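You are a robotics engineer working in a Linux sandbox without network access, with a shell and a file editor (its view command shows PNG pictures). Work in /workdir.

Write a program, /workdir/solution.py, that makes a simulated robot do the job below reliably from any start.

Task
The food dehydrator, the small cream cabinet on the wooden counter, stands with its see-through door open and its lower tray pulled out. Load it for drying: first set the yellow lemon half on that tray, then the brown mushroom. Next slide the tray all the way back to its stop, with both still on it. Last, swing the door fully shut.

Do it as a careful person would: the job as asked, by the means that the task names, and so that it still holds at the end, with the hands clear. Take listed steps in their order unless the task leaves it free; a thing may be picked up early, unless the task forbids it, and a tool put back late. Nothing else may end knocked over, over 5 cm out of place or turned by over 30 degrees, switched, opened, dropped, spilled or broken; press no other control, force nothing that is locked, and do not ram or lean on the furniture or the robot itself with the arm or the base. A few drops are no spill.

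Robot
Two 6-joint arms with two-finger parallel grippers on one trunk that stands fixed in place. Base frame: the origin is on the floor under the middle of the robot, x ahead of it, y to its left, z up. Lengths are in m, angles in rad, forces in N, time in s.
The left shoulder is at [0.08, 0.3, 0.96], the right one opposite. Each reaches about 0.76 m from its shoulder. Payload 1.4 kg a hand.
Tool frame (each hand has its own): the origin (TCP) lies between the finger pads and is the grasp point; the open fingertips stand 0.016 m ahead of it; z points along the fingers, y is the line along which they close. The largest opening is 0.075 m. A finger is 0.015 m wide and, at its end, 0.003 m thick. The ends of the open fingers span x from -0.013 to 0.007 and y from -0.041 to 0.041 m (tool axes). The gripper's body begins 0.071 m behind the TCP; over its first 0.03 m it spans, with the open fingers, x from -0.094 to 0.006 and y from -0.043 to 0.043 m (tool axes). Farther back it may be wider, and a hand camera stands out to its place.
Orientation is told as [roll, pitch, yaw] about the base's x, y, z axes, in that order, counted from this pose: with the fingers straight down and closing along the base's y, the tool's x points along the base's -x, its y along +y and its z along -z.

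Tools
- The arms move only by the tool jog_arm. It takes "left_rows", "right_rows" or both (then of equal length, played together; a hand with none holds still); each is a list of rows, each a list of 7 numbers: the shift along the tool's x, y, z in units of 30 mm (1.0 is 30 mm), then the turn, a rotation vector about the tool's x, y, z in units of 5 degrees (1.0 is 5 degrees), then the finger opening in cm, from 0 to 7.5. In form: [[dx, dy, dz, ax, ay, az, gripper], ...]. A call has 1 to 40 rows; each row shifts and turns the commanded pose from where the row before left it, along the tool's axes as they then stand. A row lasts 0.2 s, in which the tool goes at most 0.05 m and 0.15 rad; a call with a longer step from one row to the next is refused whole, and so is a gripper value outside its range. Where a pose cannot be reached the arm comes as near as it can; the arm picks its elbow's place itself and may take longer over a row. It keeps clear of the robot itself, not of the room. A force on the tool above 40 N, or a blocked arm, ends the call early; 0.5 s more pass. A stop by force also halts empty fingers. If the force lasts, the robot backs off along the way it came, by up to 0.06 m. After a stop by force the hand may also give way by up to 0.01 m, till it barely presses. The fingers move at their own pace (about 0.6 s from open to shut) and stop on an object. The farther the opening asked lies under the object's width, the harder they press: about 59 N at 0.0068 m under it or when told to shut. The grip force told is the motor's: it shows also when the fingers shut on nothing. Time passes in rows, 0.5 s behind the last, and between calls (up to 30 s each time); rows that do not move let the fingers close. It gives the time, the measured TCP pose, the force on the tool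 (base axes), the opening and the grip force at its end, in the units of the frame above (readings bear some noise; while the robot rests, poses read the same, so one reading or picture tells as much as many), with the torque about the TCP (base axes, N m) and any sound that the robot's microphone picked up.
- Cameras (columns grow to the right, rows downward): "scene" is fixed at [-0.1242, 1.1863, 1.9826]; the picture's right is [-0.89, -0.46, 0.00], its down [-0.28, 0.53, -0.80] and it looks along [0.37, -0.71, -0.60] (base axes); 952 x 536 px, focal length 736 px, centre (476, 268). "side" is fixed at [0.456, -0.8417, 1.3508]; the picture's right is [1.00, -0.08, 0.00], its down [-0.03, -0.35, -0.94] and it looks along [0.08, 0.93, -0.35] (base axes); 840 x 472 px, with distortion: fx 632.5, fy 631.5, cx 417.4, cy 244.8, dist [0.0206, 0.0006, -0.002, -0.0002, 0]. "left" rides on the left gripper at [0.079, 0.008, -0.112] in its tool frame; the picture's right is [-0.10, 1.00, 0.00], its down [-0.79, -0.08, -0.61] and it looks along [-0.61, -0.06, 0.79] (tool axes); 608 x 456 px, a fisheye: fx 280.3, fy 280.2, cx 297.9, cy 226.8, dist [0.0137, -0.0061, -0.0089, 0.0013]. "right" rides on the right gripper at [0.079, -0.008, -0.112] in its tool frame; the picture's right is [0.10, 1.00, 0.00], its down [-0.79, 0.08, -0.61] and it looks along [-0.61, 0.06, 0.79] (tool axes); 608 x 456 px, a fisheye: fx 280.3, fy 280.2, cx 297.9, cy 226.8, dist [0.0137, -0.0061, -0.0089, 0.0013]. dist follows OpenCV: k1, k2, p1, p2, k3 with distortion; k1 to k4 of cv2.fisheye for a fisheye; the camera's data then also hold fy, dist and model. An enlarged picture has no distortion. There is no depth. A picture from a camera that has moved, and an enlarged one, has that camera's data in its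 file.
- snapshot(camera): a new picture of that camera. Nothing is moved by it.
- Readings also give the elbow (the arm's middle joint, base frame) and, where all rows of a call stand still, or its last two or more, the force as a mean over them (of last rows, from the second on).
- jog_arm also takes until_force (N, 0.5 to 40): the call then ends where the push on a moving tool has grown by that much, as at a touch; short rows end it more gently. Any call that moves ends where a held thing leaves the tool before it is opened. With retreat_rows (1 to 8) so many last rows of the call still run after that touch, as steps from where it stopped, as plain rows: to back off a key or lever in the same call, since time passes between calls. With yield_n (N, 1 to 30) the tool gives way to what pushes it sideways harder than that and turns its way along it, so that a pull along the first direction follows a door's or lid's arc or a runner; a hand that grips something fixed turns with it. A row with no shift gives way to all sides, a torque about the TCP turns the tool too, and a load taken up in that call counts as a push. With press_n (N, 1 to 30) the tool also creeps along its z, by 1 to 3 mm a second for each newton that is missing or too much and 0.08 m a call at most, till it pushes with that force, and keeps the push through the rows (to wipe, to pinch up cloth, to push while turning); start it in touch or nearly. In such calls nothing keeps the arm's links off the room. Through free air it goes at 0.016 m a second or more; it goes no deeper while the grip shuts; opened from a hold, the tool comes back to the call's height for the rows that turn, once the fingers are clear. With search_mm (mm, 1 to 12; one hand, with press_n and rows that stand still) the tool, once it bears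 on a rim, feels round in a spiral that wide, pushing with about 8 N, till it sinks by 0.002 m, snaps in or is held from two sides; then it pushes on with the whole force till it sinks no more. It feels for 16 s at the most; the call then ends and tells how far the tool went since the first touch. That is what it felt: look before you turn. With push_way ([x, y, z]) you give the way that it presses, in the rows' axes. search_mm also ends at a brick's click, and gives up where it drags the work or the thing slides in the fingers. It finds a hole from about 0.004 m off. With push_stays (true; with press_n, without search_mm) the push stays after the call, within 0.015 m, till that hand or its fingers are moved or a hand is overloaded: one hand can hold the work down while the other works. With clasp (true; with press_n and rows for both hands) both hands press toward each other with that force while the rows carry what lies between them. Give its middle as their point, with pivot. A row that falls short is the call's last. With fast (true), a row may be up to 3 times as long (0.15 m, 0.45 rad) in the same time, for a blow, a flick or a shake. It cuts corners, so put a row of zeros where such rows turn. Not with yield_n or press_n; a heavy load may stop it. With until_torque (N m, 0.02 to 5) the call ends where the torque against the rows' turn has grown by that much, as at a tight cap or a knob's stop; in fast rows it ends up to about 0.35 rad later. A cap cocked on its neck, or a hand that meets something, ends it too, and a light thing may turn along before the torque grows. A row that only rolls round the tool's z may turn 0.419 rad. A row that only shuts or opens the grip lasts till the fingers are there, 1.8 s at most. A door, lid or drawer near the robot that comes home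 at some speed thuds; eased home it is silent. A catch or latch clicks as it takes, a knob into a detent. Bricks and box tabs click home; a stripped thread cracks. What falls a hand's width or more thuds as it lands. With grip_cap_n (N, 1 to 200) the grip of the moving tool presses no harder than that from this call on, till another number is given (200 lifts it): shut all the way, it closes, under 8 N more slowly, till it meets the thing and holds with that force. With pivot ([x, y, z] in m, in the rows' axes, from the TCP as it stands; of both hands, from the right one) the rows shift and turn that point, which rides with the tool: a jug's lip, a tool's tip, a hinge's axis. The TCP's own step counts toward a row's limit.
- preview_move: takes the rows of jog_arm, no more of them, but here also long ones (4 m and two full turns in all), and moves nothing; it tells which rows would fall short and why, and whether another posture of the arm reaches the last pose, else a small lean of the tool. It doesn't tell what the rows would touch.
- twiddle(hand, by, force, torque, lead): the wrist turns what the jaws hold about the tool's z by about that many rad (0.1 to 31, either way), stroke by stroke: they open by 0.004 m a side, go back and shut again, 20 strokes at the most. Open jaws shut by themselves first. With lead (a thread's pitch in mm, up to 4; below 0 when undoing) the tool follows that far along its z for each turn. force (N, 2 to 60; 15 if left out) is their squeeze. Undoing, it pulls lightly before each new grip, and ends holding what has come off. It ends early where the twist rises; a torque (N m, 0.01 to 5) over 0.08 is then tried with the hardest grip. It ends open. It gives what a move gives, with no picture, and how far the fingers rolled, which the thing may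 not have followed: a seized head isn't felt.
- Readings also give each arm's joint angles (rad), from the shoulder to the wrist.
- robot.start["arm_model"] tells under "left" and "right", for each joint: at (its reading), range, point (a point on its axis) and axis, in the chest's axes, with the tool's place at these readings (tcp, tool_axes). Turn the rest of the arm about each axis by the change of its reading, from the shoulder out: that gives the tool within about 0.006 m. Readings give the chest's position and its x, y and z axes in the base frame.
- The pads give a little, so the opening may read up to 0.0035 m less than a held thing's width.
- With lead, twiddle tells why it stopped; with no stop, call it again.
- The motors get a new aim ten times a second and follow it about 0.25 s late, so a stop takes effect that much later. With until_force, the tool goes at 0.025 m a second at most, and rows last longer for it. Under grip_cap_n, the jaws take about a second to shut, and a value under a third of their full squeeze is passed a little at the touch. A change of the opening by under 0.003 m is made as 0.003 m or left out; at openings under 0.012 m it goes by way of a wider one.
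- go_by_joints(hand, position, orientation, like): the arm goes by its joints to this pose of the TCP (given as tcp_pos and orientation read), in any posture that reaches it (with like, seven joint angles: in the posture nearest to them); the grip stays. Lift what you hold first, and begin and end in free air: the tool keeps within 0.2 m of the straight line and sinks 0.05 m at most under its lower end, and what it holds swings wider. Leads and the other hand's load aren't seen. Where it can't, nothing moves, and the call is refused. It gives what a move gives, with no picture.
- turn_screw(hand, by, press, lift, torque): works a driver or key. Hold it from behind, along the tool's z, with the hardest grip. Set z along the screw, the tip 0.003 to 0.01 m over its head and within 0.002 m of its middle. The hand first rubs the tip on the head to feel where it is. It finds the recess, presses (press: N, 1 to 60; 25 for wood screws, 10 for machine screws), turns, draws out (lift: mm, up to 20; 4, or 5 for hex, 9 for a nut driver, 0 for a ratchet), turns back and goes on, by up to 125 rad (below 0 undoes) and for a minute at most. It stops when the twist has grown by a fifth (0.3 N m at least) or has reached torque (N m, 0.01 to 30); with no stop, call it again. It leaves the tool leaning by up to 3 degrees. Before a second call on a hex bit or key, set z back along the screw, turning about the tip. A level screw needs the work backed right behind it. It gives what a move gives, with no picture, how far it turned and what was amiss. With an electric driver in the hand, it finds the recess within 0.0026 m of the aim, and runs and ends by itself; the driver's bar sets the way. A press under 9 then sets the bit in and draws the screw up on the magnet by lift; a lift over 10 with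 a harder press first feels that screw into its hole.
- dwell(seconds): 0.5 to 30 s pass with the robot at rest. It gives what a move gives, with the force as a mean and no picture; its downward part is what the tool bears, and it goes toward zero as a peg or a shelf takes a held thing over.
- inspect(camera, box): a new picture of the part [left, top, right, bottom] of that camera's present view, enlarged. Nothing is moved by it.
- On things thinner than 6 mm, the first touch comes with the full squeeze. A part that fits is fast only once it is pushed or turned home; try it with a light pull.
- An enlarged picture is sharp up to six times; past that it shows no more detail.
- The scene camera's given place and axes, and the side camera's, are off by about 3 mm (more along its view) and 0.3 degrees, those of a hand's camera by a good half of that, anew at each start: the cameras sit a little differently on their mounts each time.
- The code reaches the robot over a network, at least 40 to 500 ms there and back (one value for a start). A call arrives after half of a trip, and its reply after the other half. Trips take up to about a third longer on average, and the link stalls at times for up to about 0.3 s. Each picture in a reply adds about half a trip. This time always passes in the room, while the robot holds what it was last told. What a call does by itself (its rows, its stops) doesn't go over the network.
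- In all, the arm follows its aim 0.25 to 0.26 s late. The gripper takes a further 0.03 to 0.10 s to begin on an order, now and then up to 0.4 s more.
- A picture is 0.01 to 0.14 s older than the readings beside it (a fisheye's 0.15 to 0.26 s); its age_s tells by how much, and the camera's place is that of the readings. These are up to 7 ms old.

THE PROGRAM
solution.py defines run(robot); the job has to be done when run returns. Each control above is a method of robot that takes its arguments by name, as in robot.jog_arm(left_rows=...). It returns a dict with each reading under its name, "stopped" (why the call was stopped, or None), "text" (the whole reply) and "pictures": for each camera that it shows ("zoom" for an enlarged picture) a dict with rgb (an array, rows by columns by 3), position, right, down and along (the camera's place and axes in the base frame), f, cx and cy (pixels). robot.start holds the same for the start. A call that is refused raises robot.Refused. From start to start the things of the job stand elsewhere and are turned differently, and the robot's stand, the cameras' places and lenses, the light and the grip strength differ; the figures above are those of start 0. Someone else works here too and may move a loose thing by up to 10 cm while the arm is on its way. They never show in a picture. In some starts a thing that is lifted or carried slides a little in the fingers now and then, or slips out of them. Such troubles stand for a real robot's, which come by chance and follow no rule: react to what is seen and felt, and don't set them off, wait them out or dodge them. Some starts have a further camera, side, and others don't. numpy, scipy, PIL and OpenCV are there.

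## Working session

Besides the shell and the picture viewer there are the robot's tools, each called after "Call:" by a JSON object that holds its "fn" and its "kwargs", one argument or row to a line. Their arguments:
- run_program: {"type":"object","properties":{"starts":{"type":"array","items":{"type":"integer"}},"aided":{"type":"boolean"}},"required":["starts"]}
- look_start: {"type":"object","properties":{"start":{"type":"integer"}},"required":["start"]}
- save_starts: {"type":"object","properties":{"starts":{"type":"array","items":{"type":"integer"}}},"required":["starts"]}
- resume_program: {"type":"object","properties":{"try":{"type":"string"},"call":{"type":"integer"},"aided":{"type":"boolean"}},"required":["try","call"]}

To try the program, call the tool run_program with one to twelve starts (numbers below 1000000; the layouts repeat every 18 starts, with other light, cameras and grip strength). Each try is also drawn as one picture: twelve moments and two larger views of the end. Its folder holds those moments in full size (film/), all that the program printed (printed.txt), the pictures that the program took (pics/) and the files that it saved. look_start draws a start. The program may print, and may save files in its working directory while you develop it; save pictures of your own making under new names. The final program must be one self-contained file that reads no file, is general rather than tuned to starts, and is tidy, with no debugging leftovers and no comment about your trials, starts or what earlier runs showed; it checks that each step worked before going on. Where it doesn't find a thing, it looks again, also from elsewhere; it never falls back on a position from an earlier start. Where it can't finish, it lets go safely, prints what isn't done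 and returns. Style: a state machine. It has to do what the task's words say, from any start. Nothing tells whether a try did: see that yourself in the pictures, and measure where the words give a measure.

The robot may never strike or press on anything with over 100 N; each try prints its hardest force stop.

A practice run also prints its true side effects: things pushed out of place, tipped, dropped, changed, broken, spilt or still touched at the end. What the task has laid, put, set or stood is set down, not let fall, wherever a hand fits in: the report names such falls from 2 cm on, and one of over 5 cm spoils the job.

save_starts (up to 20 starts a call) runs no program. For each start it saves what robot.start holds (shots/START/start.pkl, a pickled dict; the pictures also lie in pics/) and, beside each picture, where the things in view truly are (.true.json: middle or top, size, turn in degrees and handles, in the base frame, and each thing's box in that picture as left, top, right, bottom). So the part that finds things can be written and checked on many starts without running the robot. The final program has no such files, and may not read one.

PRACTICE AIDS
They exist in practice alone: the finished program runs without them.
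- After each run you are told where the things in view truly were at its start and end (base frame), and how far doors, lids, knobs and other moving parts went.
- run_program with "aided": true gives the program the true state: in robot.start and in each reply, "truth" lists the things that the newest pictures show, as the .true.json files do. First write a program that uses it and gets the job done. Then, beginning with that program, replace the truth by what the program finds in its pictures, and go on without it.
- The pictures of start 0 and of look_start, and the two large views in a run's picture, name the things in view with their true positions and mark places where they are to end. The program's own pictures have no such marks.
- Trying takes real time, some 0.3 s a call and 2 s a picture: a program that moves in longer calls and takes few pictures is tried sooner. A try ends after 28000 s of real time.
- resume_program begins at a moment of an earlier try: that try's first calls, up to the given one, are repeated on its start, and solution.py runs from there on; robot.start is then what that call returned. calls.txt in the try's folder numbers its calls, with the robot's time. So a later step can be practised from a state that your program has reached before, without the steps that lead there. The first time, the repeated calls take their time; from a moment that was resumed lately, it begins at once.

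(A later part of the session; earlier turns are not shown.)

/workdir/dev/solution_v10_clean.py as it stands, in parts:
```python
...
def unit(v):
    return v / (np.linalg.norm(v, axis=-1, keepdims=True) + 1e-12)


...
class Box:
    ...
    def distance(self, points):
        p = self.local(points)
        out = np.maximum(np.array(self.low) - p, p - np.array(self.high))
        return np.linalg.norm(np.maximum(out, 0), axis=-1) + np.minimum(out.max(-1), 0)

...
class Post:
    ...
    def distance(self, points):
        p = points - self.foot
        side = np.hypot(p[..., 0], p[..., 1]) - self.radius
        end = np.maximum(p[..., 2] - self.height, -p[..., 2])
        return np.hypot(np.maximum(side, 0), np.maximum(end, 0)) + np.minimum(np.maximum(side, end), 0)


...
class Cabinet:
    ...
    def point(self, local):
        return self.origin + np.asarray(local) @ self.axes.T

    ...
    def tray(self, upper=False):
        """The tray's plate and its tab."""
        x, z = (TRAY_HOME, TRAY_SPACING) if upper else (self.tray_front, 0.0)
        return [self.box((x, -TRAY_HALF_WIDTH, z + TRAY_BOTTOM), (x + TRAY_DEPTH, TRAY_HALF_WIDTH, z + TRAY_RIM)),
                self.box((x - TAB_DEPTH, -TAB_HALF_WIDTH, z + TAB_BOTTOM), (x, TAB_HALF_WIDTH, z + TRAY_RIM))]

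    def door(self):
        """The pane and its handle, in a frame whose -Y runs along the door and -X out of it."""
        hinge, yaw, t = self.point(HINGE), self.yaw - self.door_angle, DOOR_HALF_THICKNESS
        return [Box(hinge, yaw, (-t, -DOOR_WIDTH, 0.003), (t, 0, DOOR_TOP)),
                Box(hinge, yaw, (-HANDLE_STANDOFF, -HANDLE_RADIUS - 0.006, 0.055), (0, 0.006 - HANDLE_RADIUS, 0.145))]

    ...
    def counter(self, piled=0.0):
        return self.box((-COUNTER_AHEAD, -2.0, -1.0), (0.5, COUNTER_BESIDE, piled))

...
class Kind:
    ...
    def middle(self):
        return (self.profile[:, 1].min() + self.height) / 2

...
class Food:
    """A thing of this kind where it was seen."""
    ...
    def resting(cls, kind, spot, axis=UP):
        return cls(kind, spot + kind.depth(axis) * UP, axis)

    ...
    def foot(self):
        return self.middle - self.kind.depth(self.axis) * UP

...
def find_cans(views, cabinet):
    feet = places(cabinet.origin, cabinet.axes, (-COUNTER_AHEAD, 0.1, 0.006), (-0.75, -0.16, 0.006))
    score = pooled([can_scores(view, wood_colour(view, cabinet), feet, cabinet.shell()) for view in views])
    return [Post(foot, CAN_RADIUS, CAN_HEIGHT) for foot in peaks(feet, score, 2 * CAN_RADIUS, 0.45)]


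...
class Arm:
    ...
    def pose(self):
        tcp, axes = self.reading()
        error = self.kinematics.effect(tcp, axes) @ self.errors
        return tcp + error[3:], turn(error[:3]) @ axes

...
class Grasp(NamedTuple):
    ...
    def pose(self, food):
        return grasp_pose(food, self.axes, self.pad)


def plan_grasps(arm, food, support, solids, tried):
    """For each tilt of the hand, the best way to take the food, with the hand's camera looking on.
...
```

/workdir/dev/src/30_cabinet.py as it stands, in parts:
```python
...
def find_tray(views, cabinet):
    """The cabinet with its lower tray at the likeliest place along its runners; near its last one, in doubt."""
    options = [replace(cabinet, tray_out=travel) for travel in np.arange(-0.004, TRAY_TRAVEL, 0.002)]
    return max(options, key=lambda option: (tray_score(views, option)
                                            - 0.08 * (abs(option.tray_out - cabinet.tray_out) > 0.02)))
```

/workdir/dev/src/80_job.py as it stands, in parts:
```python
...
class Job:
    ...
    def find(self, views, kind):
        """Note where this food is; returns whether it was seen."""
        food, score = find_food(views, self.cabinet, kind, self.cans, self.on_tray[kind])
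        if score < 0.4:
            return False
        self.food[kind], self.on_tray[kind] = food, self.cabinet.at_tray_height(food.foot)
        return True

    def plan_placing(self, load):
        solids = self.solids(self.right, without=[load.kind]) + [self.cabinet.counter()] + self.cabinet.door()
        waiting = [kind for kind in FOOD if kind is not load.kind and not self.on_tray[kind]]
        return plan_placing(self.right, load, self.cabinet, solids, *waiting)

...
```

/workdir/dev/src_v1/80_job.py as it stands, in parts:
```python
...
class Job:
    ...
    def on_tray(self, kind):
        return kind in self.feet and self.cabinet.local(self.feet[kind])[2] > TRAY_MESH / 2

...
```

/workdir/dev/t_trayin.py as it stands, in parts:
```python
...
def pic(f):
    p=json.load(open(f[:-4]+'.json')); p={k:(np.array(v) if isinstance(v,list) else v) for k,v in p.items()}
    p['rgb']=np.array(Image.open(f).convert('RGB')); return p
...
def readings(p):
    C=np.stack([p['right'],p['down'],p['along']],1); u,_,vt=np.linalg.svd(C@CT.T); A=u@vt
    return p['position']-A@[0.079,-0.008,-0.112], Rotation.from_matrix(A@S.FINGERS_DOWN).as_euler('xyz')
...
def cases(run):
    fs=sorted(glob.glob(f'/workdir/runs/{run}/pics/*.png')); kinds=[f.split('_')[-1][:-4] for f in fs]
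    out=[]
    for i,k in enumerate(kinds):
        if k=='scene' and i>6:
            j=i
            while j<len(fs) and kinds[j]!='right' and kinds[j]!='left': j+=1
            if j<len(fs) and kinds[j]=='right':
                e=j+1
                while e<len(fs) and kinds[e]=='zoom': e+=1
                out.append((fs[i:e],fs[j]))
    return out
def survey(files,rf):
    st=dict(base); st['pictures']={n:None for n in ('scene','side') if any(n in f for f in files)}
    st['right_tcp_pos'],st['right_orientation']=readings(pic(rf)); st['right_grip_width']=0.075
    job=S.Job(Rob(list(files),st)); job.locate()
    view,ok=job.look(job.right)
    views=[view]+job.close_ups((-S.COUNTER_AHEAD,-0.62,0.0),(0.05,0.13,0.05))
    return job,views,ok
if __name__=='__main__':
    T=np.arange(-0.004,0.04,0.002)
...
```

View /tmp/m.png

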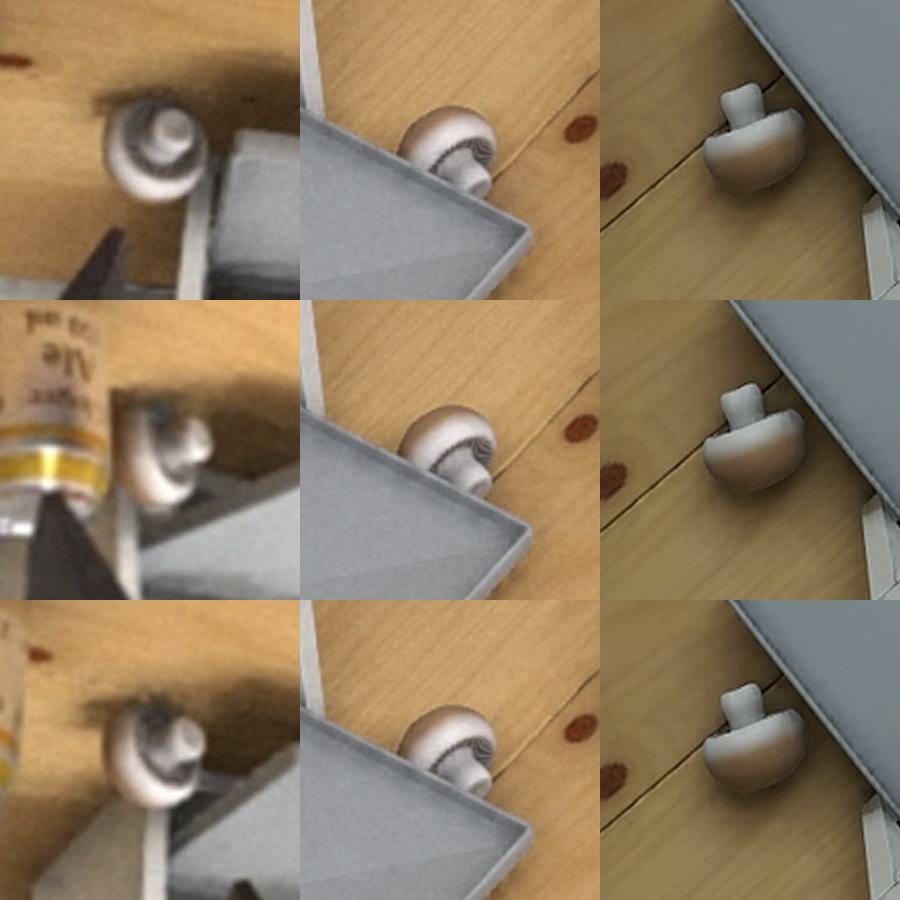

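```bash
cd /workdir/dev; cat > t_hidden.py <<'E'
from t_trayin import *
def first(run):
    fs=sorted(glob.glob(f'/workdir/runs/{run}/pics/*.png')); fs=[f for f in fs if '/000_' not in f][:7]
    job,views,ok=survey(fs,[f for f in fs if 'right' in f][0])
    job.cabinet=S.find_tray(views,job.cabinet); job.cans=S.find_cans(views,job.cabinet)
    for k in S.FOOD: job.find(views,k)
    return job
def sightgap(job,food,g):
    tcp,axes=g.pose(food); eye=tcp+axes@S.CAMERA_IN_TOOL; ahead=S.unit(food.middle-eye)
    s=np.linspace(0.03,0.8,20); line=eye+s[:,None]*(food.middle-eye)
    return min((c.distance(line)/s).min() for c in job.cans)
if __name__=='__main__':
  for run in sys.argv[1:]:
    job=first(run); kind=S.MUSHROOM; food=job.food[kind]; c=job.cabinet
    job.food[S.LEMON]=S.Food.resting(S.LEMON,c.point([-0.06,0.04,S.TRAY_MESH])); job.on_tray[S.LEMON]=True
    print(run,food.middle.round(3),[k.foot.round(3) for k in job.cans])
    solids=job.solids(job.right,without=[kind])+c.tray()+c.door()
    for g in S.plan_grasps(job.right,food,c.counter(),solids,[])[::2]:
        z=g.axes[:,2]; print(f' tilt {np.degrees(np.arccos(-z[2])):.0f} yaw {np.degrees(np.arctan2(z[1],z[0])):.0f} merit {g.merit*1000:.1f} worth {g.worth*1000:.1f} sight {sightgap(job,food,g)*1000:.0f} place {job.plan_placing(g.load).merit*1000:.1f}')
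E
python3 t_hidden.py 081_start5087
```

```text
081_start5087 [ 0.583 -0.172  0.931] [array([ 0.556, -0.359,  0.9  ]), array([ 0.55 , -0.275,  0.9  ]), array([ 0.643, -0.755,  0.9  ]), array([ 0.595, -0.707,  0.9  ])]
 tilt 20 yaw 14 merit -10.1 worth -12.8 sight 89 place -46.7
 tilt 23 yaw 51 merit -3.6 worth -9.0 sight 54 place -29.6
 tilt 25 yaw 51 merit -1.2 worth -6.4 sight 51 place -12.4
 tilt 28 yaw 51 merit 0.3 worth -4.7 sight 49 place -2.4
 tilt 30 yaw 51 merit 1.1 worth -3.6 sight 47 place 13.0
 tilt 32 yaw 51 merit 1.9 worth -2.4 sight 45 place 15.6
 tilt 35 yaw 51 merit 2.4 worth -1.8 sight 44 place 17.0
 tilt 37 yaw 51 merit 3.5 worth -1.0 sight 42 place 21.0
 tilt 40 yaw 51 merit 4.3 worth -0.1 sight 42 place 23.0
 tilt 42 yaw 51 merit 5.2 worth 0.9 sight 41 place 23.6
 tilt 45 yaw 51 merit 5.2 worth 1.1 sight 40 place 23.6
 tilt 48 yaw 44 merit 0.6 worth -2.1 sight 63 place 23.6
 tilt 50 yaw 36 merit -2.5 worth -5.4 sight 74 place 23.6
 tilt 53 yaw 36 merit -2.3 worth -5.0 sight 74 place 23.8
 tilt 55 yaw 36 merit -2.2 worth -4.7 sight 74 place 23.8
 tilt 58 yaw 36 merit -2.5 worth -5.2 sight 74 place 23.8
 tilt 60 yaw 21 merit -5.1 worth -6.1 sight 83 place 23.8
 tilt 62 yaw 14 merit -8.1 worth -8.9 sight 88 place 24.0
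 tilt 65 yaw 6 merit -9.4 worth -11.6 sight 92 place 24.0
```

```bash
cd /workdir/dev; cat > /tmp/q.py <<'E'
import sys; sys.path.insert(0,'/workdir/dev')
from t_trayin import *
for n in ('045','051','062','068','074','079'):
    p=pic(f'/workdir/runs/081_start5087/pics/{n}_right.png'); tcp,e=readings(p); A=Rotation.from_euler('xyz',e).as_matrix()@S.FINGERS_DOWN; z=A[:,2]
    print(n,'eye',p['position'],'tcp',tcp.round(3),f'tilt {np.degrees(np.arccos(-z[2])):.0f} yaw {np.degrees(np.arctan2(z[1],z[0])):.0f}')
m=Image.new('RGB',(1500,375))
for i,n in enumerate(('051','068','079')):
    m.paste(Image.open(f'/workdir/runs/081_start5087/pics/{n}_right.png').convert('RGB').rotate(180).resize((500,375)),(500*i,0))
m.save('/tmp/m.png')
E
python3 /tmp/q.py; grep -n "CAMERA_IN_TOOL =\|CAMERA_IN_TOOL," ../solution.py | head -2; sed -n '/    def size_of/,/    def contrast/p' ../solution.py; sed -n '/^class Post/,/^class Balls/p' ../solution.py
```

```text
045 eye [ 0.4946 -0.3033  1.0202] tcp [ 0.573 -0.194  0.99 ] tilt 42 yaw 50
051 eye [ 0.5024 -0.2917  0.9722] tcp [ 0.581 -0.182  0.945] tilt 43 yaw 49
062 eye [ 0.4936 -0.2983  0.9999] tcp [ 0.573 -0.188  0.982] tilt 47 yaw 50
068 eye [ 0.505  -0.2914  0.9528] tcp [ 0.584 -0.18   0.939] tilt 49 yaw 51
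195:CAMERA_IN_TOOL = np.array([0.079, 0.0, -0.112])
    def size_of(self, length, point):
        """How many pixels a length takes up at this point."""
        offset = point - self.eye
        depth = np.linalg.norm(offset, axis=-1) if self.model == "fisheye" else offset @ self.axes[:, 2]
        return self.focal[0] * length / np.maximum(depth, 1e-3)

    def index(self, uv):
        u = np.clip(np.rint(uv[..., 0]), 0, self.width - 1).astype(int)
        v = np.clip(np.rint(uv[..., 1]), 0, self.height - 1).astype(int)
        return v, u

    def shows(self, uv):
        inside = (uv[..., 0] > 2) & (uv[..., 0] < self.width - 3) & (uv[..., 1] > 2) & (uv[..., 1] < self.height - 3)
        return inside & (self.blocked[self.index(uv)] == 0)

    def block(self, centres, radii, margin):
        """Mark what the balls cover in the picture."""
        for centre, radius in zip(centres, radii):
            if (centre - self.eye) @ self.axes[:, 2] > radius:
                u, v = np.clip(self.project(centre), -1e4, 1e4)
                cv2.circle(self.blocked, (int(u), int(v)), int(self.size_of(radius + margin, centre)), 1, -1)

    def contrast(self, uv, normal):
class Post:
    """An upright cylinder that stands at `foot`."""
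    foot: np.ndarray
    radius: float
    height: float

    def distance(self, points):
        p = points - self.foot
        side = np.hypot(p[..., 0], p[..., 1]) - self.radius
        end = np.maximum(p[..., 2] - self.height, -p[..., 2])
        return np.hypot(np.maximum(side, 0), np.maximum(end, 0)) + np.minimum(np.maximum(side, end), 0)


@dataclass(frozen=True)
class Balls:
class Posture(NamedTuple):
    spare: np.ndarray               # reach in hand (m); below 0 where the pose can't be taken
    shoulder: np.ndarray
    elbow: np.ndarray
    knuckle: np.ndarray
    wrist: np.ndarray
    sideways: np.ndarray            # axis of the shoulder, elbow and knuckle
    across: np.ndarray              # axis of the wrist's swing


class Kinematics:
    """Closed-form reach of one arm, for many tool poses at once."""

    def __init__(self, start, hand):
        model = start["arm_model"][hand]
        chest = np.array(start["chest position"])
        points = np.array(model["point"])
        self.base = chest + [points[0, 0], points[0, 1], points[1, 2]]
        self.limits = np.array(model["range"])[[1, 3, 4, 5, 6]]
        # what the hand may meet of the robot itself: the plate that bears the arms, and the shoulder
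        self.body = [Box(chest, 0.0, (-0.3, -0.35, -1.0), (0.17, 0.35, -0.09)), Post(self.base - 0.1 * UP, 0.07, 0.14)]

    def solve(self, tcp, axes):
        wrist = tcp + axes @ WRIST_IN_TOOL
        outward = unit((wrist - self.base) * [1, 1, 0])
        sideways = np.cross(UP, outward)
        x, y, z = axes[..., 0], axes[..., 1], axes[..., 2]
        swing = np.sum(z * sideways, -1)
        link = unit(z - swing[..., None] * sideways)
        across = np.cross(sideways, link)
        knuckle = wrist - WRIST_LINK * link
        shoulder = self.base + SHOULDER_OFFSET * outward
        length = np.linalg.norm(knuckle - shoulder, axis=-1)

        def inner(a, b, c):
            return np.arccos(np.clip((a * a + b * b - c * c) / (2 * a * b), -1, 1))

        def from_upright(v):
            return np.arctan2(np.sum(v * outward, -1), v[..., 2])

        lean = from_upright(knuckle - shoulder) - inner(UPPER_ARM, length, FOREARM)
        bend = np.pi - inner(UPPER_ARM, FOREARM, length) + ELBOW_STRAIGHT
        pitch = (from_upright(link) - lean - bend + np.pi) % (2 * np.pi) - np.pi
        roll = np.arctan2(np.sum(y * across, -1), np.sum(x * across, -1))
        joints = np.stack([lean, bend, pitch, np.pi / 2 + np.arcsin(np.clip(swing, -1, 1)), roll], -1)
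        room = np.minimum(joints - self.limits[:, 0], self.limits[:, 1] - joints).min(-1)
        spare = np.minimum(UPPER_ARM + FOREARM - length, 0.15 * room)
        elbow = shoulder + UPPER_ARM * (np.sin(lean)[..., None] * outward + np.cos(lean)[..., None] * UP)
        return Posture(spare, shoulder, elbow, knuckle, wrist, sideways, across)

    def balls(self, tcp, axes, opening):
        """Centres and radii of the balls that stand for the fingers, the hand and the arm, in that order."""
        hand = np.vstack([finger_balls(opening), BODY_BALLS, CAMERA_BALLS])
        at = self.solve(tcp, axes)
        links = [at.wrist - 0.072 * at.across, at.knuckle, at.elbow]
        links += [at.elbow + k * (at.knuckle - at.elbow) for k in (0.2, 0.4, 0.6, 0.8)]
        links += [at.shoulder + k * (at.elbow - at.shoulder) for k in (0.2, 0.5, 0.8)]
        placed = tcp[..., None, :] + hand[:, :3] @ np.swapaxes(axes, -1, -2)
        return (np.concatenate([placed, np.stack(links, -2)], -2),
                np.concatenate([hand[:, 3], [0.042, 0.045, 0.06] + [0.05] * 7]))

    def effect(self, tcp, axes):
        """How small errors of the six joints and of the arm's stand turn (rows 0-2) and shift the tool."""
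        at = self.solve(tcp, axes)
        joints = [(UP, self.base), (at.sideways, at.shoulder), (at.sideways, at.elbow),
                  (at.sideways, at.knuckle), (at.across, at.wrist), (axes[:, 2], at.wrist)]
        columns = [np.concatenate([axis, np.cross(axis, tcp - point)]) for axis, point in joints]
        return np.hstack([np.array(columns).T, np.eye(6)[:, 3:]])


# ------------------------------------------------------------------ pictures

FIXED_CAMERAS = ("scene", "side")
EDGE_DIRECTIONS = 8


class View:
    """One picture with its camera.

    `colour` holds brightness, warmth and redness as logarithms, so that shade changes only the
    first; `blocked` marks the pixels that show the robot itself.
    """

    def __init__(self, picture):
        self.picture = picture
        self.eye = np.array(picture["position"], float)
        self.axes = np.stack([picture["right"], picture["down"], picture["along"]], 1).astype(float)
        self.focal = np.array([picture["f"], picture.get("fy", picture["f"])], float)
        self.centre = np.array([picture["cx"], picture["cy"]], float) - 0.5
        self.model = picture.get("model")
        self.height, self.width = picture["rgb"].shape[:2]
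        self.blocked = np.zeros((self.height, self.width), np.uint8)
        light = np.log(cv2.GaussianBlur(picture["rgb"].astype(np.float32), (0, 0), 0.9) + 8.0)
        red, green, blue = cv2.split(light)
        self.colour = cv2.merge([(red + green + blue) / 3, red - blue, red - green - (red - blue) / 3])
        weighted = self.colour * np.float32([1.0, 1.0, 3.0])
        self.slope = [cv2.Sobel(weighted, cv2.CV_32F, dx, 1 - dx, ksize=3, scale=1 / 8) for dx in (1, 0)]
        self.maps = {}
        if self.model == "fisheye":
            v, u = np.mgrid[:self.height, :self.width]
            self.blocked[np.hypot(u - self.centre[0], v - self.centre[1]) > 1.1 * self.focal[0]] = 1

    def pixels(self, local):
        """Pixel positions of points given in the camera's own axes."""
        x, y, z = local[..., 0], local[..., 1], local[..., 2]
        k = self.picture.get("dist")
        if self.model == "fisheye":
            r = np.hypot(x, y) + 1e-12
            t = np.arctan2(r, z)
            q = np.minimum(t * t, 2.0)
            scale = t * (1 + q * (k[0] + q * (k[1] + q * (k[2] + q * k[3])))) / r
            a, b = x * scale, y * scale
        else:
            z = np.maximum(z, 1e-3)
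            a, b = x / z, y / z
            if self.model == "radial":
                q = np.minimum(a * a + b * b, 2.0)
                scale = 1 + q * (k[0] + q * (k[1] + q * k[4]))
                a, b = (a * scale + 2 * k[2] * a * b + k[3] * (q + 2 * a * a),
                        b * scale + 2 * k[3] * a * b + k[2] * (q + 2 * b * b))
        return np.stack([a, b], -1) * self.focal + self.centre

    def project(self, points):
        return self.pixels((points - self.eye) @ self.axes)

    def size_of(self, length, point):
        """How many pixels a length takes up at this point."""
        offset = point - self.eye
        depth = np.linalg.norm(offset, axis=-1) if self.model == "fisheye" else offset @ self.axes[:, 2]
        return self.focal[0] * length / np.maximum(depth, 1e-3)

    def index(self, uv):
        u = np.clip(np.rint(uv[..., 0]), 0, self.width - 1).astype(int)
        v = np.clip(np.rint(uv[..., 1]), 0, self.height - 1).astype(int)
        return v, u

    def shows(self, uv):
        inside = (uv[..., 0] > 2) & (uv[..., 0] < self.width - 3) & (uv[..., 1] > 2) & (uv[..., 1] < self.height - 3)
        return inside & (self.blocked[self.index(uv)] == 0)

    def block(self, centres, radii, margin):
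        """Mark what the balls cover in the picture."""
        for centre, radius in zip(centres, radii):
            if (centre - self.eye) @ self.axes[:, 2] > radius:
                u, v = np.clip(self.project(centre), -1e4, 1e4)
                cv2.circle(self.blocked, (int(u), int(v)), int(self.size_of(radius + margin, centre)), 1, -1)

    def contrast(self, uv, normal):
        """The change of colour per pixel across an edge with this normal."""
        if uv.size == 0:
            return np.zeros(uv.shape[:-1])
        dx, dy = (cv2.remap(slope, uv.astype(np.float32), None, cv2.INTER_LINEAR) for slope in self.slope)
        return np.linalg.norm(dx * normal[..., :1] + dy * normal[..., 1:], axis=-1)

    def edge_maps(self, reach):
        """For each direction, how surely (0 to 255) an edge runs that way within about `reach` pixels."""
        if reach not in self.maps:
            if 0 not in self.maps:
                self.maps[0] = [self.thin_edges(k * np.pi / EDGE_DIRECTIONS) for k in range(EDGE_DIRECTIONS)]
            disc = cv2.getStructuringElement(cv2.MORPH_ELLIPSE, (2 * int(reach / 2 + 0.5) + 1,) * 2)
            self.maps[reach] = np.stack([cv2.GaussianBlur(cv2.dilate(m, disc), (0, 0), reach / 2)
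                                         for m in self.maps[0]])
        return self.maps[reach]

    def thin_edges(self, angle):
        c, s = float(np.cos(angle)), float(np.sin(angle))
        across = np.linalg.norm(self.slope[0] * c + self.slope[1] * s, axis=-1)
        along = np.linalg.norm(self.slope[1] * c - self.slope[0] * s, axis=-1)
        strength = np.maximum(across - 1.5 * along - 0.004, 0)
        return np.rint(255 * strength / (strength + 0.025) * (1 - self.blocked)).astype(np.uint8)

    def edge_score(self, uv, normal, reach):
        direction = np.rint(np.arctan2(normal[..., 1], normal[..., 0]) * EDGE_DIRECTIONS / np.pi)
        return self.edge_maps(reach)[(direction.astype(int) % EDGE_DIRECTIONS, *self.index(uv))] / 255

    def nearest_edges(self, uv, normal, reach):
        """Along each normal: the offset (pixels) of the likeliest edge, and how clear it is."""
        steps = np.arange(-np.ceil(reach) - 1, np.ceil(reach) + 1.1, 0.5)
        line = uv[:, None] + steps[:, None] * normal[:, None]
        profile = self.contrast(line, normal[:, None])
        before, here, after = profile[:, :-2], profile[:, 1:-1], profile[:, 2:]
        clear = np.where((here >= before) & (here > after), here / (here + 0.04), 0) * self.shows(line[:, 1:-1])
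        best = np.argmax(clear * np.exp(-0.5 * (steps[1:-1] / reach) ** 2), 1)
        pick = np.arange(len(uv)), best
        bend = np.minimum(before[pick] - 2 * here[pick] + after[pick], -1e-9)
        return steps[1:-1][best] + 0.25 * np.clip((before[pick] - after[pick]) / bend, -1, 1), clear[pick]


def image_normals(view, points, tangents):
    uv = view.project(points)
    way = unit(view.project(points + 1e-3 * tangents) - uv)
    return uv, np.stack([way[..., 1], -way[..., 0]], -1)


def moved(picture, twist, position):
    """The same picture, with its camera turned by the matrix `twist` and put at `position`."""
    return {**picture, "position": position, **{name: twist @ picture[name] for name in ("right", "down", "along")}}


def hand_view(picture, tcp, axes, opening):
    """A hand camera's picture, with the gripper marked."""
    view = View(picture)
    g = opening / 2
    finger = np.array([[0.008, g - 0.001, 0.017], [-0.014, g - 0.001, 0.017], [0.008, g + 0.005, 0.017],
                       [0.008, g + 0.028, -0.057], [0.008, g - 0.001, -0.07], [0.008, g + 0.028, -0.068],
                       [-0.05, g - 0.001, -0.05], [-0.085, g + 0.012, -0.06]])
    body = np.array([[x, y, z] for x in (-0.094, 0.008) for y in (-0.052, 0.052) for z in (-0.06, -0.2)])
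    for corners in (finger, finger * [1, -1, 1], body):
        uv = view.project(tcp + corners @ axes.T)
        cv2.fillConvexPoly(view.blocked, cv2.convexHull(np.rint(uv).astype(np.int32)), 1)
    view.blocked = cv2.dilate(view.blocked, np.ones((7, 7), np.uint8))
    return view


# ------------------------------------------------------------------ finding the cabinet

GOOD_FIT = 0.55                     # the share of a model's edge points that have to find their edge


def box_edges(box, eye, spacing, outline_only):
    """Points and tangents along the box's edges that face the eye."""
    low, high, seen_from = np.array(box.low), np.array(box.high), box.local(eye)
    axes = turn(UP * box.yaw)
    points, tangents = [], []
    for k in range(3):
        i, j = (k + 1) % 3, (k + 2) % 3
        count = max(1, round((high[k] - low[k]) / spacing))
        for a, faces_a in ((low[i], seen_from[i] < low[i]), (high[i], seen_from[i] > high[i])):
            for b, faces_b in ((low[j], seen_from[j] < low[j]), (high[j], seen_from[j] > high[j])):
                if (faces_a != faces_b) if outline_only else (faces_a or faces_b):
                    p = np.empty((count, 3))
                    p[:, i], p[:, j] = a, b
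                    p[:, k] = low[k] + (np.arange(count) + 0.5) / count * (high[k] - low[k])
                    points.append(box.origin + p @ axes.T)
                    tangents.append(np.tile(axes[:, k], (count, 1)))
    return np.vstack(points), np.vstack(tangents)


def cabinet_edges(cabinet, eye, spacing):
    """The cabinet's edges that can be seen from the eye: points, tangents, and which are the tray's."""
    d, w, t = CABINET_DEPTH, CABINET_HALF_WIDTH, CABINET_WALL
    seam, rounding = CAVITY_TOP + t, 0.003
    parts = []
    p, way = box_edges(cabinet.box((0, -w, 0), (d, w, seam)), eye, spacing, False)
    parts.append((p, way, 0))
    head = cabinet.box((rounding, rounding - w, seam), (d - rounding, w - rounding, CABINET_HEIGHT - rounding))
< truncated lines 290-1281 >
...rked."""
        picture = arm.snapshot()
        view = arm.view(picture)
        if arm is self.right and self.load:
            view.block([self.load.at(arm.pose()).middle], [self.load.kind.radius], 0.004)
        sighted = arm.sight(view, self.cabinet)
        return arm.view(picture), sighted

    def solids(self, arm, without=()):
        """All that the arm has to keep clear of, but for the counter, the lower tray and the door."""
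        cabinet = self.cabinet
        fixed = cabinet.shell() + cabinet.tray(upper=True) + [cabinet.dial()] + cabinet.off_limits()
        cans = [cabinet.counter(piled=CAN_HEIGHT)] if self.cans is None else self.cans
        food = [food.bulk() for kind, food in self.food.items() if kind not in without]
        return fixed + cans + food + [other.bulk() for other in self.arms if other is not arm]

    def move(self, arm, goal, within=0.005):
        load = self.load if arm is self.right else None
        arm.go(plan_path(arm, goal, self.cabinet, self.solids(arm), load), CAREFUL if load else FREE, within)

    def withdraw(self, arm):
        """Bring the hand to where it is out of the way and has a view of the cabinet."""
        spot, yaw, tilt = LEFT_LOOKOUT if arm is self.left else LOOKOUTS[self.lookout % len(LOOKOUTS)]
        goal = self.cabinet.point(spot), tool_axes(self.cabinet.yaw + np.radians(yaw), np.radians(tilt))
        if arm.miss(goal) > 0.03:
            self.move(arm, goal, 0.02)

    def find(self, views, kind):
        """Note where this food is; returns whether it was seen."""
        food, score = find_food(views, self.cabinet, kind, self.cans, self.on_tray[kind])
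        if score < 0.4:
            return False
        self.food[kind], self.on_tray[kind] = food, self.cabinet.at_tray_height(food.foot)
        return True

    def plan_placing(self, load):
        solids = self.solids(self.right, without=[load.kind]) + [self.cabinet.counter()] + self.cabinet.door()
        waiting = [kind for kind in FOOD if kind is not load.kind and not self.on_tray[kind]]
        return plan_placing(self.right, load, self.cabinet, solids, *waiting)

    def spot(self, view, food):
        """Where a hand picture shows the food, or None. If the other food hides it, it is taken to be where it was."""
        for other in self.food.values():
            nearer = np.linalg.norm(other.middle - view.eye) < np.linalg.norm(food.middle - view.eye)
            if nearer and other.kind is not food.kind:
                view.block([other.middle], [other.kind.radius], 0.004)
                if view.shows(view.project(food.kind.outline(food.middle, food.axis, view.eye, 24)[0])).mean() < 0.5:
                    return food
        return spot_food(view, self.cabinet, food, held=self.load is not None)

    def check_load(self, view):
        """See where the food sits in the fingers now, as it may have slid."""
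        arm = self.right
        if not arm.holds:
            raise Blocked(f"the {self.kind.name} has slipped out")
        tcp, axes = arm.pose()
        food = self.spot(view, self.load.at((tcp, axes)))
        if food:
            self.load = replace(self.load, middle=(food.middle - tcp) @ axes)

    # ---- states

    def locate(self):
        """Find the cabinet, near its last place or else anywhere, and its open door."""
        views = [self.fixed_view(self.robot.snapshot(camera=name)["pictures"][name]) if name in FIXED_CAMERAS
                 else self.right.view(self.right.snapshot()) for name in self.watching]
        share = 0.0
        if self.cabinet:
            cabinet, errors, share = refine_cabinet(views, self.cabinet)
        if share < GOOD_FIT:
            like = self.cabinet or Cabinet(np.zeros(3), tray_out=TRAY_TRAVEL - 0.01)
            guess = search_cabinet(views, self.robot.start["chest position"], like)
            cabinet, errors, share = refine_cabinet(views, guess)
        if share >= GOOD_FIT:
            self.cabinet = cabinet
            self.cameras = {name: seen for name, *seen in zip(self.watching, views, errors) if name in FIXED_CAMERAS}
        if not self.cabinet:
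            return self.look_around
        if self.tray_in:
            return self.check_door
        views = self.close_ups((-0.3, 0.0, 0.0), (0.0, 0.27, DOOR_TOP))
        self.cabinet = find_door(views, self.cabinet, DOOR_WIDEST - np.radians(np.arange(40)), bias=0.15)
        return self.survey

    def look_around(self):
        """Raise the right hand close to the chest, so that its camera can help to find the cabinet."""
        arm = self.right
        self.lookout += 1
        spot = arm.kinematics.base + [0.27, 0.06 * (self.lookout % 3), 0.16]
        raised = np.array([*arm.pose()[0][:2], spot[2]])
        arm.go([(raised, tool_axes(bearing(arm, raised), USUAL_TILT)), (spot, tool_axes(0.25, np.radians(42)))],
               FREE, 0.02)
        self.watching = sorted({*self.watching, "right"})
        return self.locate

    def survey(self):
        """Look over the counter and the tray, and choose the next step by what is seen."""
        self.withdraw(self.right)
        view, sighted = self.look(self.right)
        if not sighted:
            return self.look_again
        views = [view] + self.close_ups((-COUNTER_AHEAD, -0.62, 0.0), (0.05, 0.13, 0.05))
        self.cabinet = find_tray(views, self.cabinet)
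        self.cans = find_cans(views, self.cabinet)
        seen = [kind for kind in FOOD if self.find(views, kind)]
        self.kind = next((kind for kind in FOOD if not self.on_tray[kind]), None)
        if len(seen) == len(FOOD):
            self.vain_looks = 0
        elif self.vain_looks < len(LOOKOUTS) or self.kind not in [*seen, None]:
            return self.look_again
        if self.kind:
            return self.approach if self.cabinet.tray_out > LOADING_TRAVEL else self.give_up
        self.tray_in = self.cabinet.tray_out < TRAY_DOUBTS[:self.tray_presses + 1][-1]
        return self.swing_door if self.tray_in else self.push_tray

    def look_again(self):
        """Go to the next lookout and begin the search anew."""
        self.lookout += 1
        self.vain_looks += 1
        self.withdraw(self.right)
        return self.locate

    def approach(self):
        """Choose a grasp that also allows setting the food down, and bring the open hand before it.

        With each further go at the same food, a tighter spot will do.
        """
        arm, food, cabinet = self.right, self.food[self.kind], self.cabinet
        solids = self.solids(arm, without=[self.kind]) + cabinet.tray() + cabinet.door()
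        grasps = plan_grasps(arm, food, cabinet.counter(), solids, self.tried[self.kind])
        self.grasp = max(sorted(grasps, key=lambda grasp: grasp.worth)[-5:],
                         key=lambda grasp: grasp.worth + min(grasp.merit, self.plan_placing(grasp.load).merit))
        self.tried[self.kind].append(self.grasp.axes)
        if self.grasp.merit < -0.003 * min(len(self.tried[self.kind]), 4):
            print(f"no way to take the {self.kind.name}")
            return self.look_again
        arm.open_to(WIDE_OPEN if self.grasp.merit > 0.013 else self.kind.release)
        self.move(arm, shifted(self.grasp.pose(food), self.grasp.approach))
        return self.close_in

    def close_in(self):
        """Bring the fingers round the food, guided by the hand's camera."""
        arm, approach, planned = self.right, self.grasp.approach, self.food[self.kind]
        food = self.spot(self.look(arm)[0], planned)
        if food is None or np.linalg.norm(food.middle - planned.middle) > 0.02:
            return self.survey
        length = np.linalg.norm(approach)
        for start, within in ((length, 0.005), (0.02, 0.006), (0.02, 0.009)):
            pose = self.grasp.pose(food)
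            arm.go([shifted(pose, start * unit(approach))], CAREFUL, 0.01)
            arm.slide(pose, -unit(approach), [-0.45 * start, -0.2 * start, 0.0], CREEP)
            food = self.spot(arm.view(arm.snapshot()), food)
            if food is None:
                break
            self.food[self.kind] = food
            if np.linalg.norm(self.grasp.pose(food)[0] - arm.pose()[0]) < within:
                return self.take
        arm.follow([shifted(pose, approach)], CAREFUL)
        return self.survey

    def take(self):
        """Grip the food lightly and lift it a little."""
        arm, pose, approach = self.right, self.right.pose(), self.grasp.approach
        if not arm.grip(self.kind):
            arm.open_to(self.kind.release)
            arm.follow([shifted(pose, approach)], CAREFUL)
            return self.survey
        self.load = Load.of(self.food.pop(self.kind), pose)
        arm.follow(plan_lift(arm, self.load, approach, self.solids(arm) + self.cabinet.tray()), CREEP)
        return self.carry

    def carry(self):
        """Bring the food, low over the counter, to just above a free spot on the tray."""
        arm = self.right
        self.check_load(self.look(arm)[0])
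        self.placing = self.plan_placing(self.load)
        self.move(arm, shifted(resting_pose(self.load, self.placing.spot, self.placing.axes), HOVER * UP))
        return self.set_down

    def set_down(self):
        """Lower the food to the tray without pressing it on, which would tip it; let go and lift the hand off."""
        arm = self.right
        self.check_load(self.look(arm)[0])
        pose = resting_pose(self.load, self.placing.spot, self.placing.axes)
        arm.slide(pose, -UP, [-0.016, -0.008], CREEP)
        for _ in range(2):
            arm.aim = arm.reading()
            arm.follow([shifted(pose, 0.001 * UP)], GLIDE)
            if arm.pose()[0][2] < pose[0][2] + 0.004:
                break
        self.food[self.kind], self.load = self.load.at(arm.pose()), None
        self.on_tray[self.kind] = True
        arm.open_to(self.kind.release)
        arm.aim = arm.reading()
        arm.go([shifted(arm.pose(), RISE * UP)], CREEP, 0.008)
        return self.survey

    def push_tray(self):
        """Push the tray by its front rim until it goes no farther. Any jolt may tip the food, so it is met gently."""
        arm, cabinet = self.right, self.cabinet
        inward, travel = cabinet.axes[:, 0], max(cabinet.tray_out, 0.0)
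        home = plan_push(arm, cabinet, self.solids(arm, without=FOOD) + [cabinet.counter()] + cabinet.door())
        arm.open_to(PUSH_OPENING)
        self.move(arm, shifted(home, -(travel + RUN_UP) * inward))
        self.look(arm)
        arm.slide(home, inward, [-travel - 0.022, -travel - 0.011], CREEP)
        try:
            arm.follow([shifted(home, min(0.008 - travel, -0.008) * inward)], EASE)
            for depth in [*np.arange(0.02 - travel, -0.03, 0.06), -0.008]:
                arm.follow([shifted(home, depth * inward)], GLIDE)
                if abs(arm.pose()[0][2] - home[0][2]) > 0.008:
                    raise Blocked("the fingertips have slipped off the tray's rim")
            self.tray_presses += abs(arm.press(home, inward, TRAY_GIVES[:self.tray_presses + 1][-1])) < 0.012
        except Blocked as trouble:
            print(trouble)
        depth = (arm.pose()[0] - home[0]) @ inward
        self.cabinet, self.food = replace(cabinet, tray_out=max(-depth, 0.0)), {}
        arm.go([shifted(home, (depth - 0.06) * inward)], CAREFUL, 0.01)
        arm.open_to(WIDE_OPEN)
        self.lookout = INTO_CABINET
        self.withdraw(arm)
        return self.locate

    def swing_door(self):
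        """Push the door toward shut with the arm that gets it farthest. If no catch takes, all is looked at anew."""
        cabinet = self.cabinet
        swings = [plan_swing(arm, cabinet, self.solids(arm) + [cabinet.counter()]) for arm in self.arms]
        arm, poses, end_angle, _ = max(swings, key=lambda swing: swing.merit)
        inward = heading(cabinet.yaw - end_angle)
        if len(poses) < 3:
            raise Blocked("no way to push the door")
        arm.shut(KNUCKLE_FORCE)
        self.move(arm, poses[0], 0.01)
        self.look(arm)
        if end_angle > 0:
            arm.follow(poses, CAREFUL)
        else:
            arm.follow(poses[:-1], CAREFUL)
            arm.follow([shifted(poses[-1], -0.008 * inward)], GLIDE)
            self.door_presses += arm.press(poses[-1], inward, 0.003) < OVERRUN
        arm.follow([shifted(poses[-1], -0.04 * inward)], CAREFUL)
        self.cabinet = replace(cabinet, door_angle=end_angle)
        self.withdraw(arm)
        return self.check_door if end_angle > 0 or arm.clicks else self.locate

    def check_door(self):
        """See how far the door stands open. If its catch wasn't heard, it is pressed once more."""
        views = [self.look(arm)[0] for arm in self.arms] + self.close_ups((-0.2, -0.15, 0.0), (0.0, 0.15, DOOR_TOP))
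        self.cabinet = find_door(views, self.cabinet, np.arange(0, DOOR_WIDEST, np.radians(0.5)))
        for arm in self.arms:
            self.withdraw(arm)
        latched = self.left.clicks or self.right.clicks or self.door_presses > 1
        self.door_shut = bool(latched) and self.cabinet.door_angle < np.radians(1.2)
        return None if self.door_shut else self.swing_door

    def recover(self):
        """After a stop or a slip, go on from what is left."""
        arm = self.right
        if self.tray_in or not self.cabinet:
            return self.locate
        if self.load:
            arm.follow([shifted(arm.pose(), 0.012 * UP)], CREEP)
            if arm.holds:
                return self.carry
            self.load = None
            arm.open_to(self.kind.release)
        return self.survey

    def give_up(self):
        """Set down what is held, take the hands away and tell what is left undone."""
        arm = self.right
        with suppress(Blocked):
            if self.load and arm.holds:
                foot = self.load.at(arm.pose()).foot
                over_tray = self.cabinet.tray()[0].hides(foot, foot - UP)
                drop = self.cabinet.local(foot)[2] - over_tray * TRAY_MESH
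                arm.follow([shifted(arm.pose(), -drop * UP)], CREEP)
        with suppress(Blocked):
            if self.load:
                self.load = None
                arm.open_to(WIDE_OPEN)
                arm.follow([shifted(arm.pose(), RISE * UP)], CREEP)
        for arm in self.arms if self.cabinet else []:
            with suppress(Blocked):
                self.withdraw(arm)
        steps = {f"{kind.name} on the tray": self.on_tray[kind] for kind in FOOD}
        steps.update({"tray slid in": self.tray_in, "door shut": self.door_shut})
        print("Not done:", ", ".join(step for step, done in steps.items() if not done))


def run(robot):
    Job(robot).run()Traceback (most recent call last):
  File "/tmp/q.py", line 4, in <module>
    p=pic(f'/workdir/runs/081_start5087/pics/{n}_right.png'); tcp,e=readings(p); A=Rotation.from_euler('xyz',e).as_matrix()@S.FINGERS_DOWN; z=A[:,2]
  File "/workdir/dev/t_trayin.py", line 8, in pic
    p=json.load(open(f[:-4]+'.json')); p={k:(np.array(v) if isinstance(v,list) else v) for k,v in p.items()}
                ~~~~^^^^^^^^^^^^^^^^
FileNotFoundError: [Errno 2] No such file or directory: '/workdir/runs/081_start5087/pics/074_right.json'
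```

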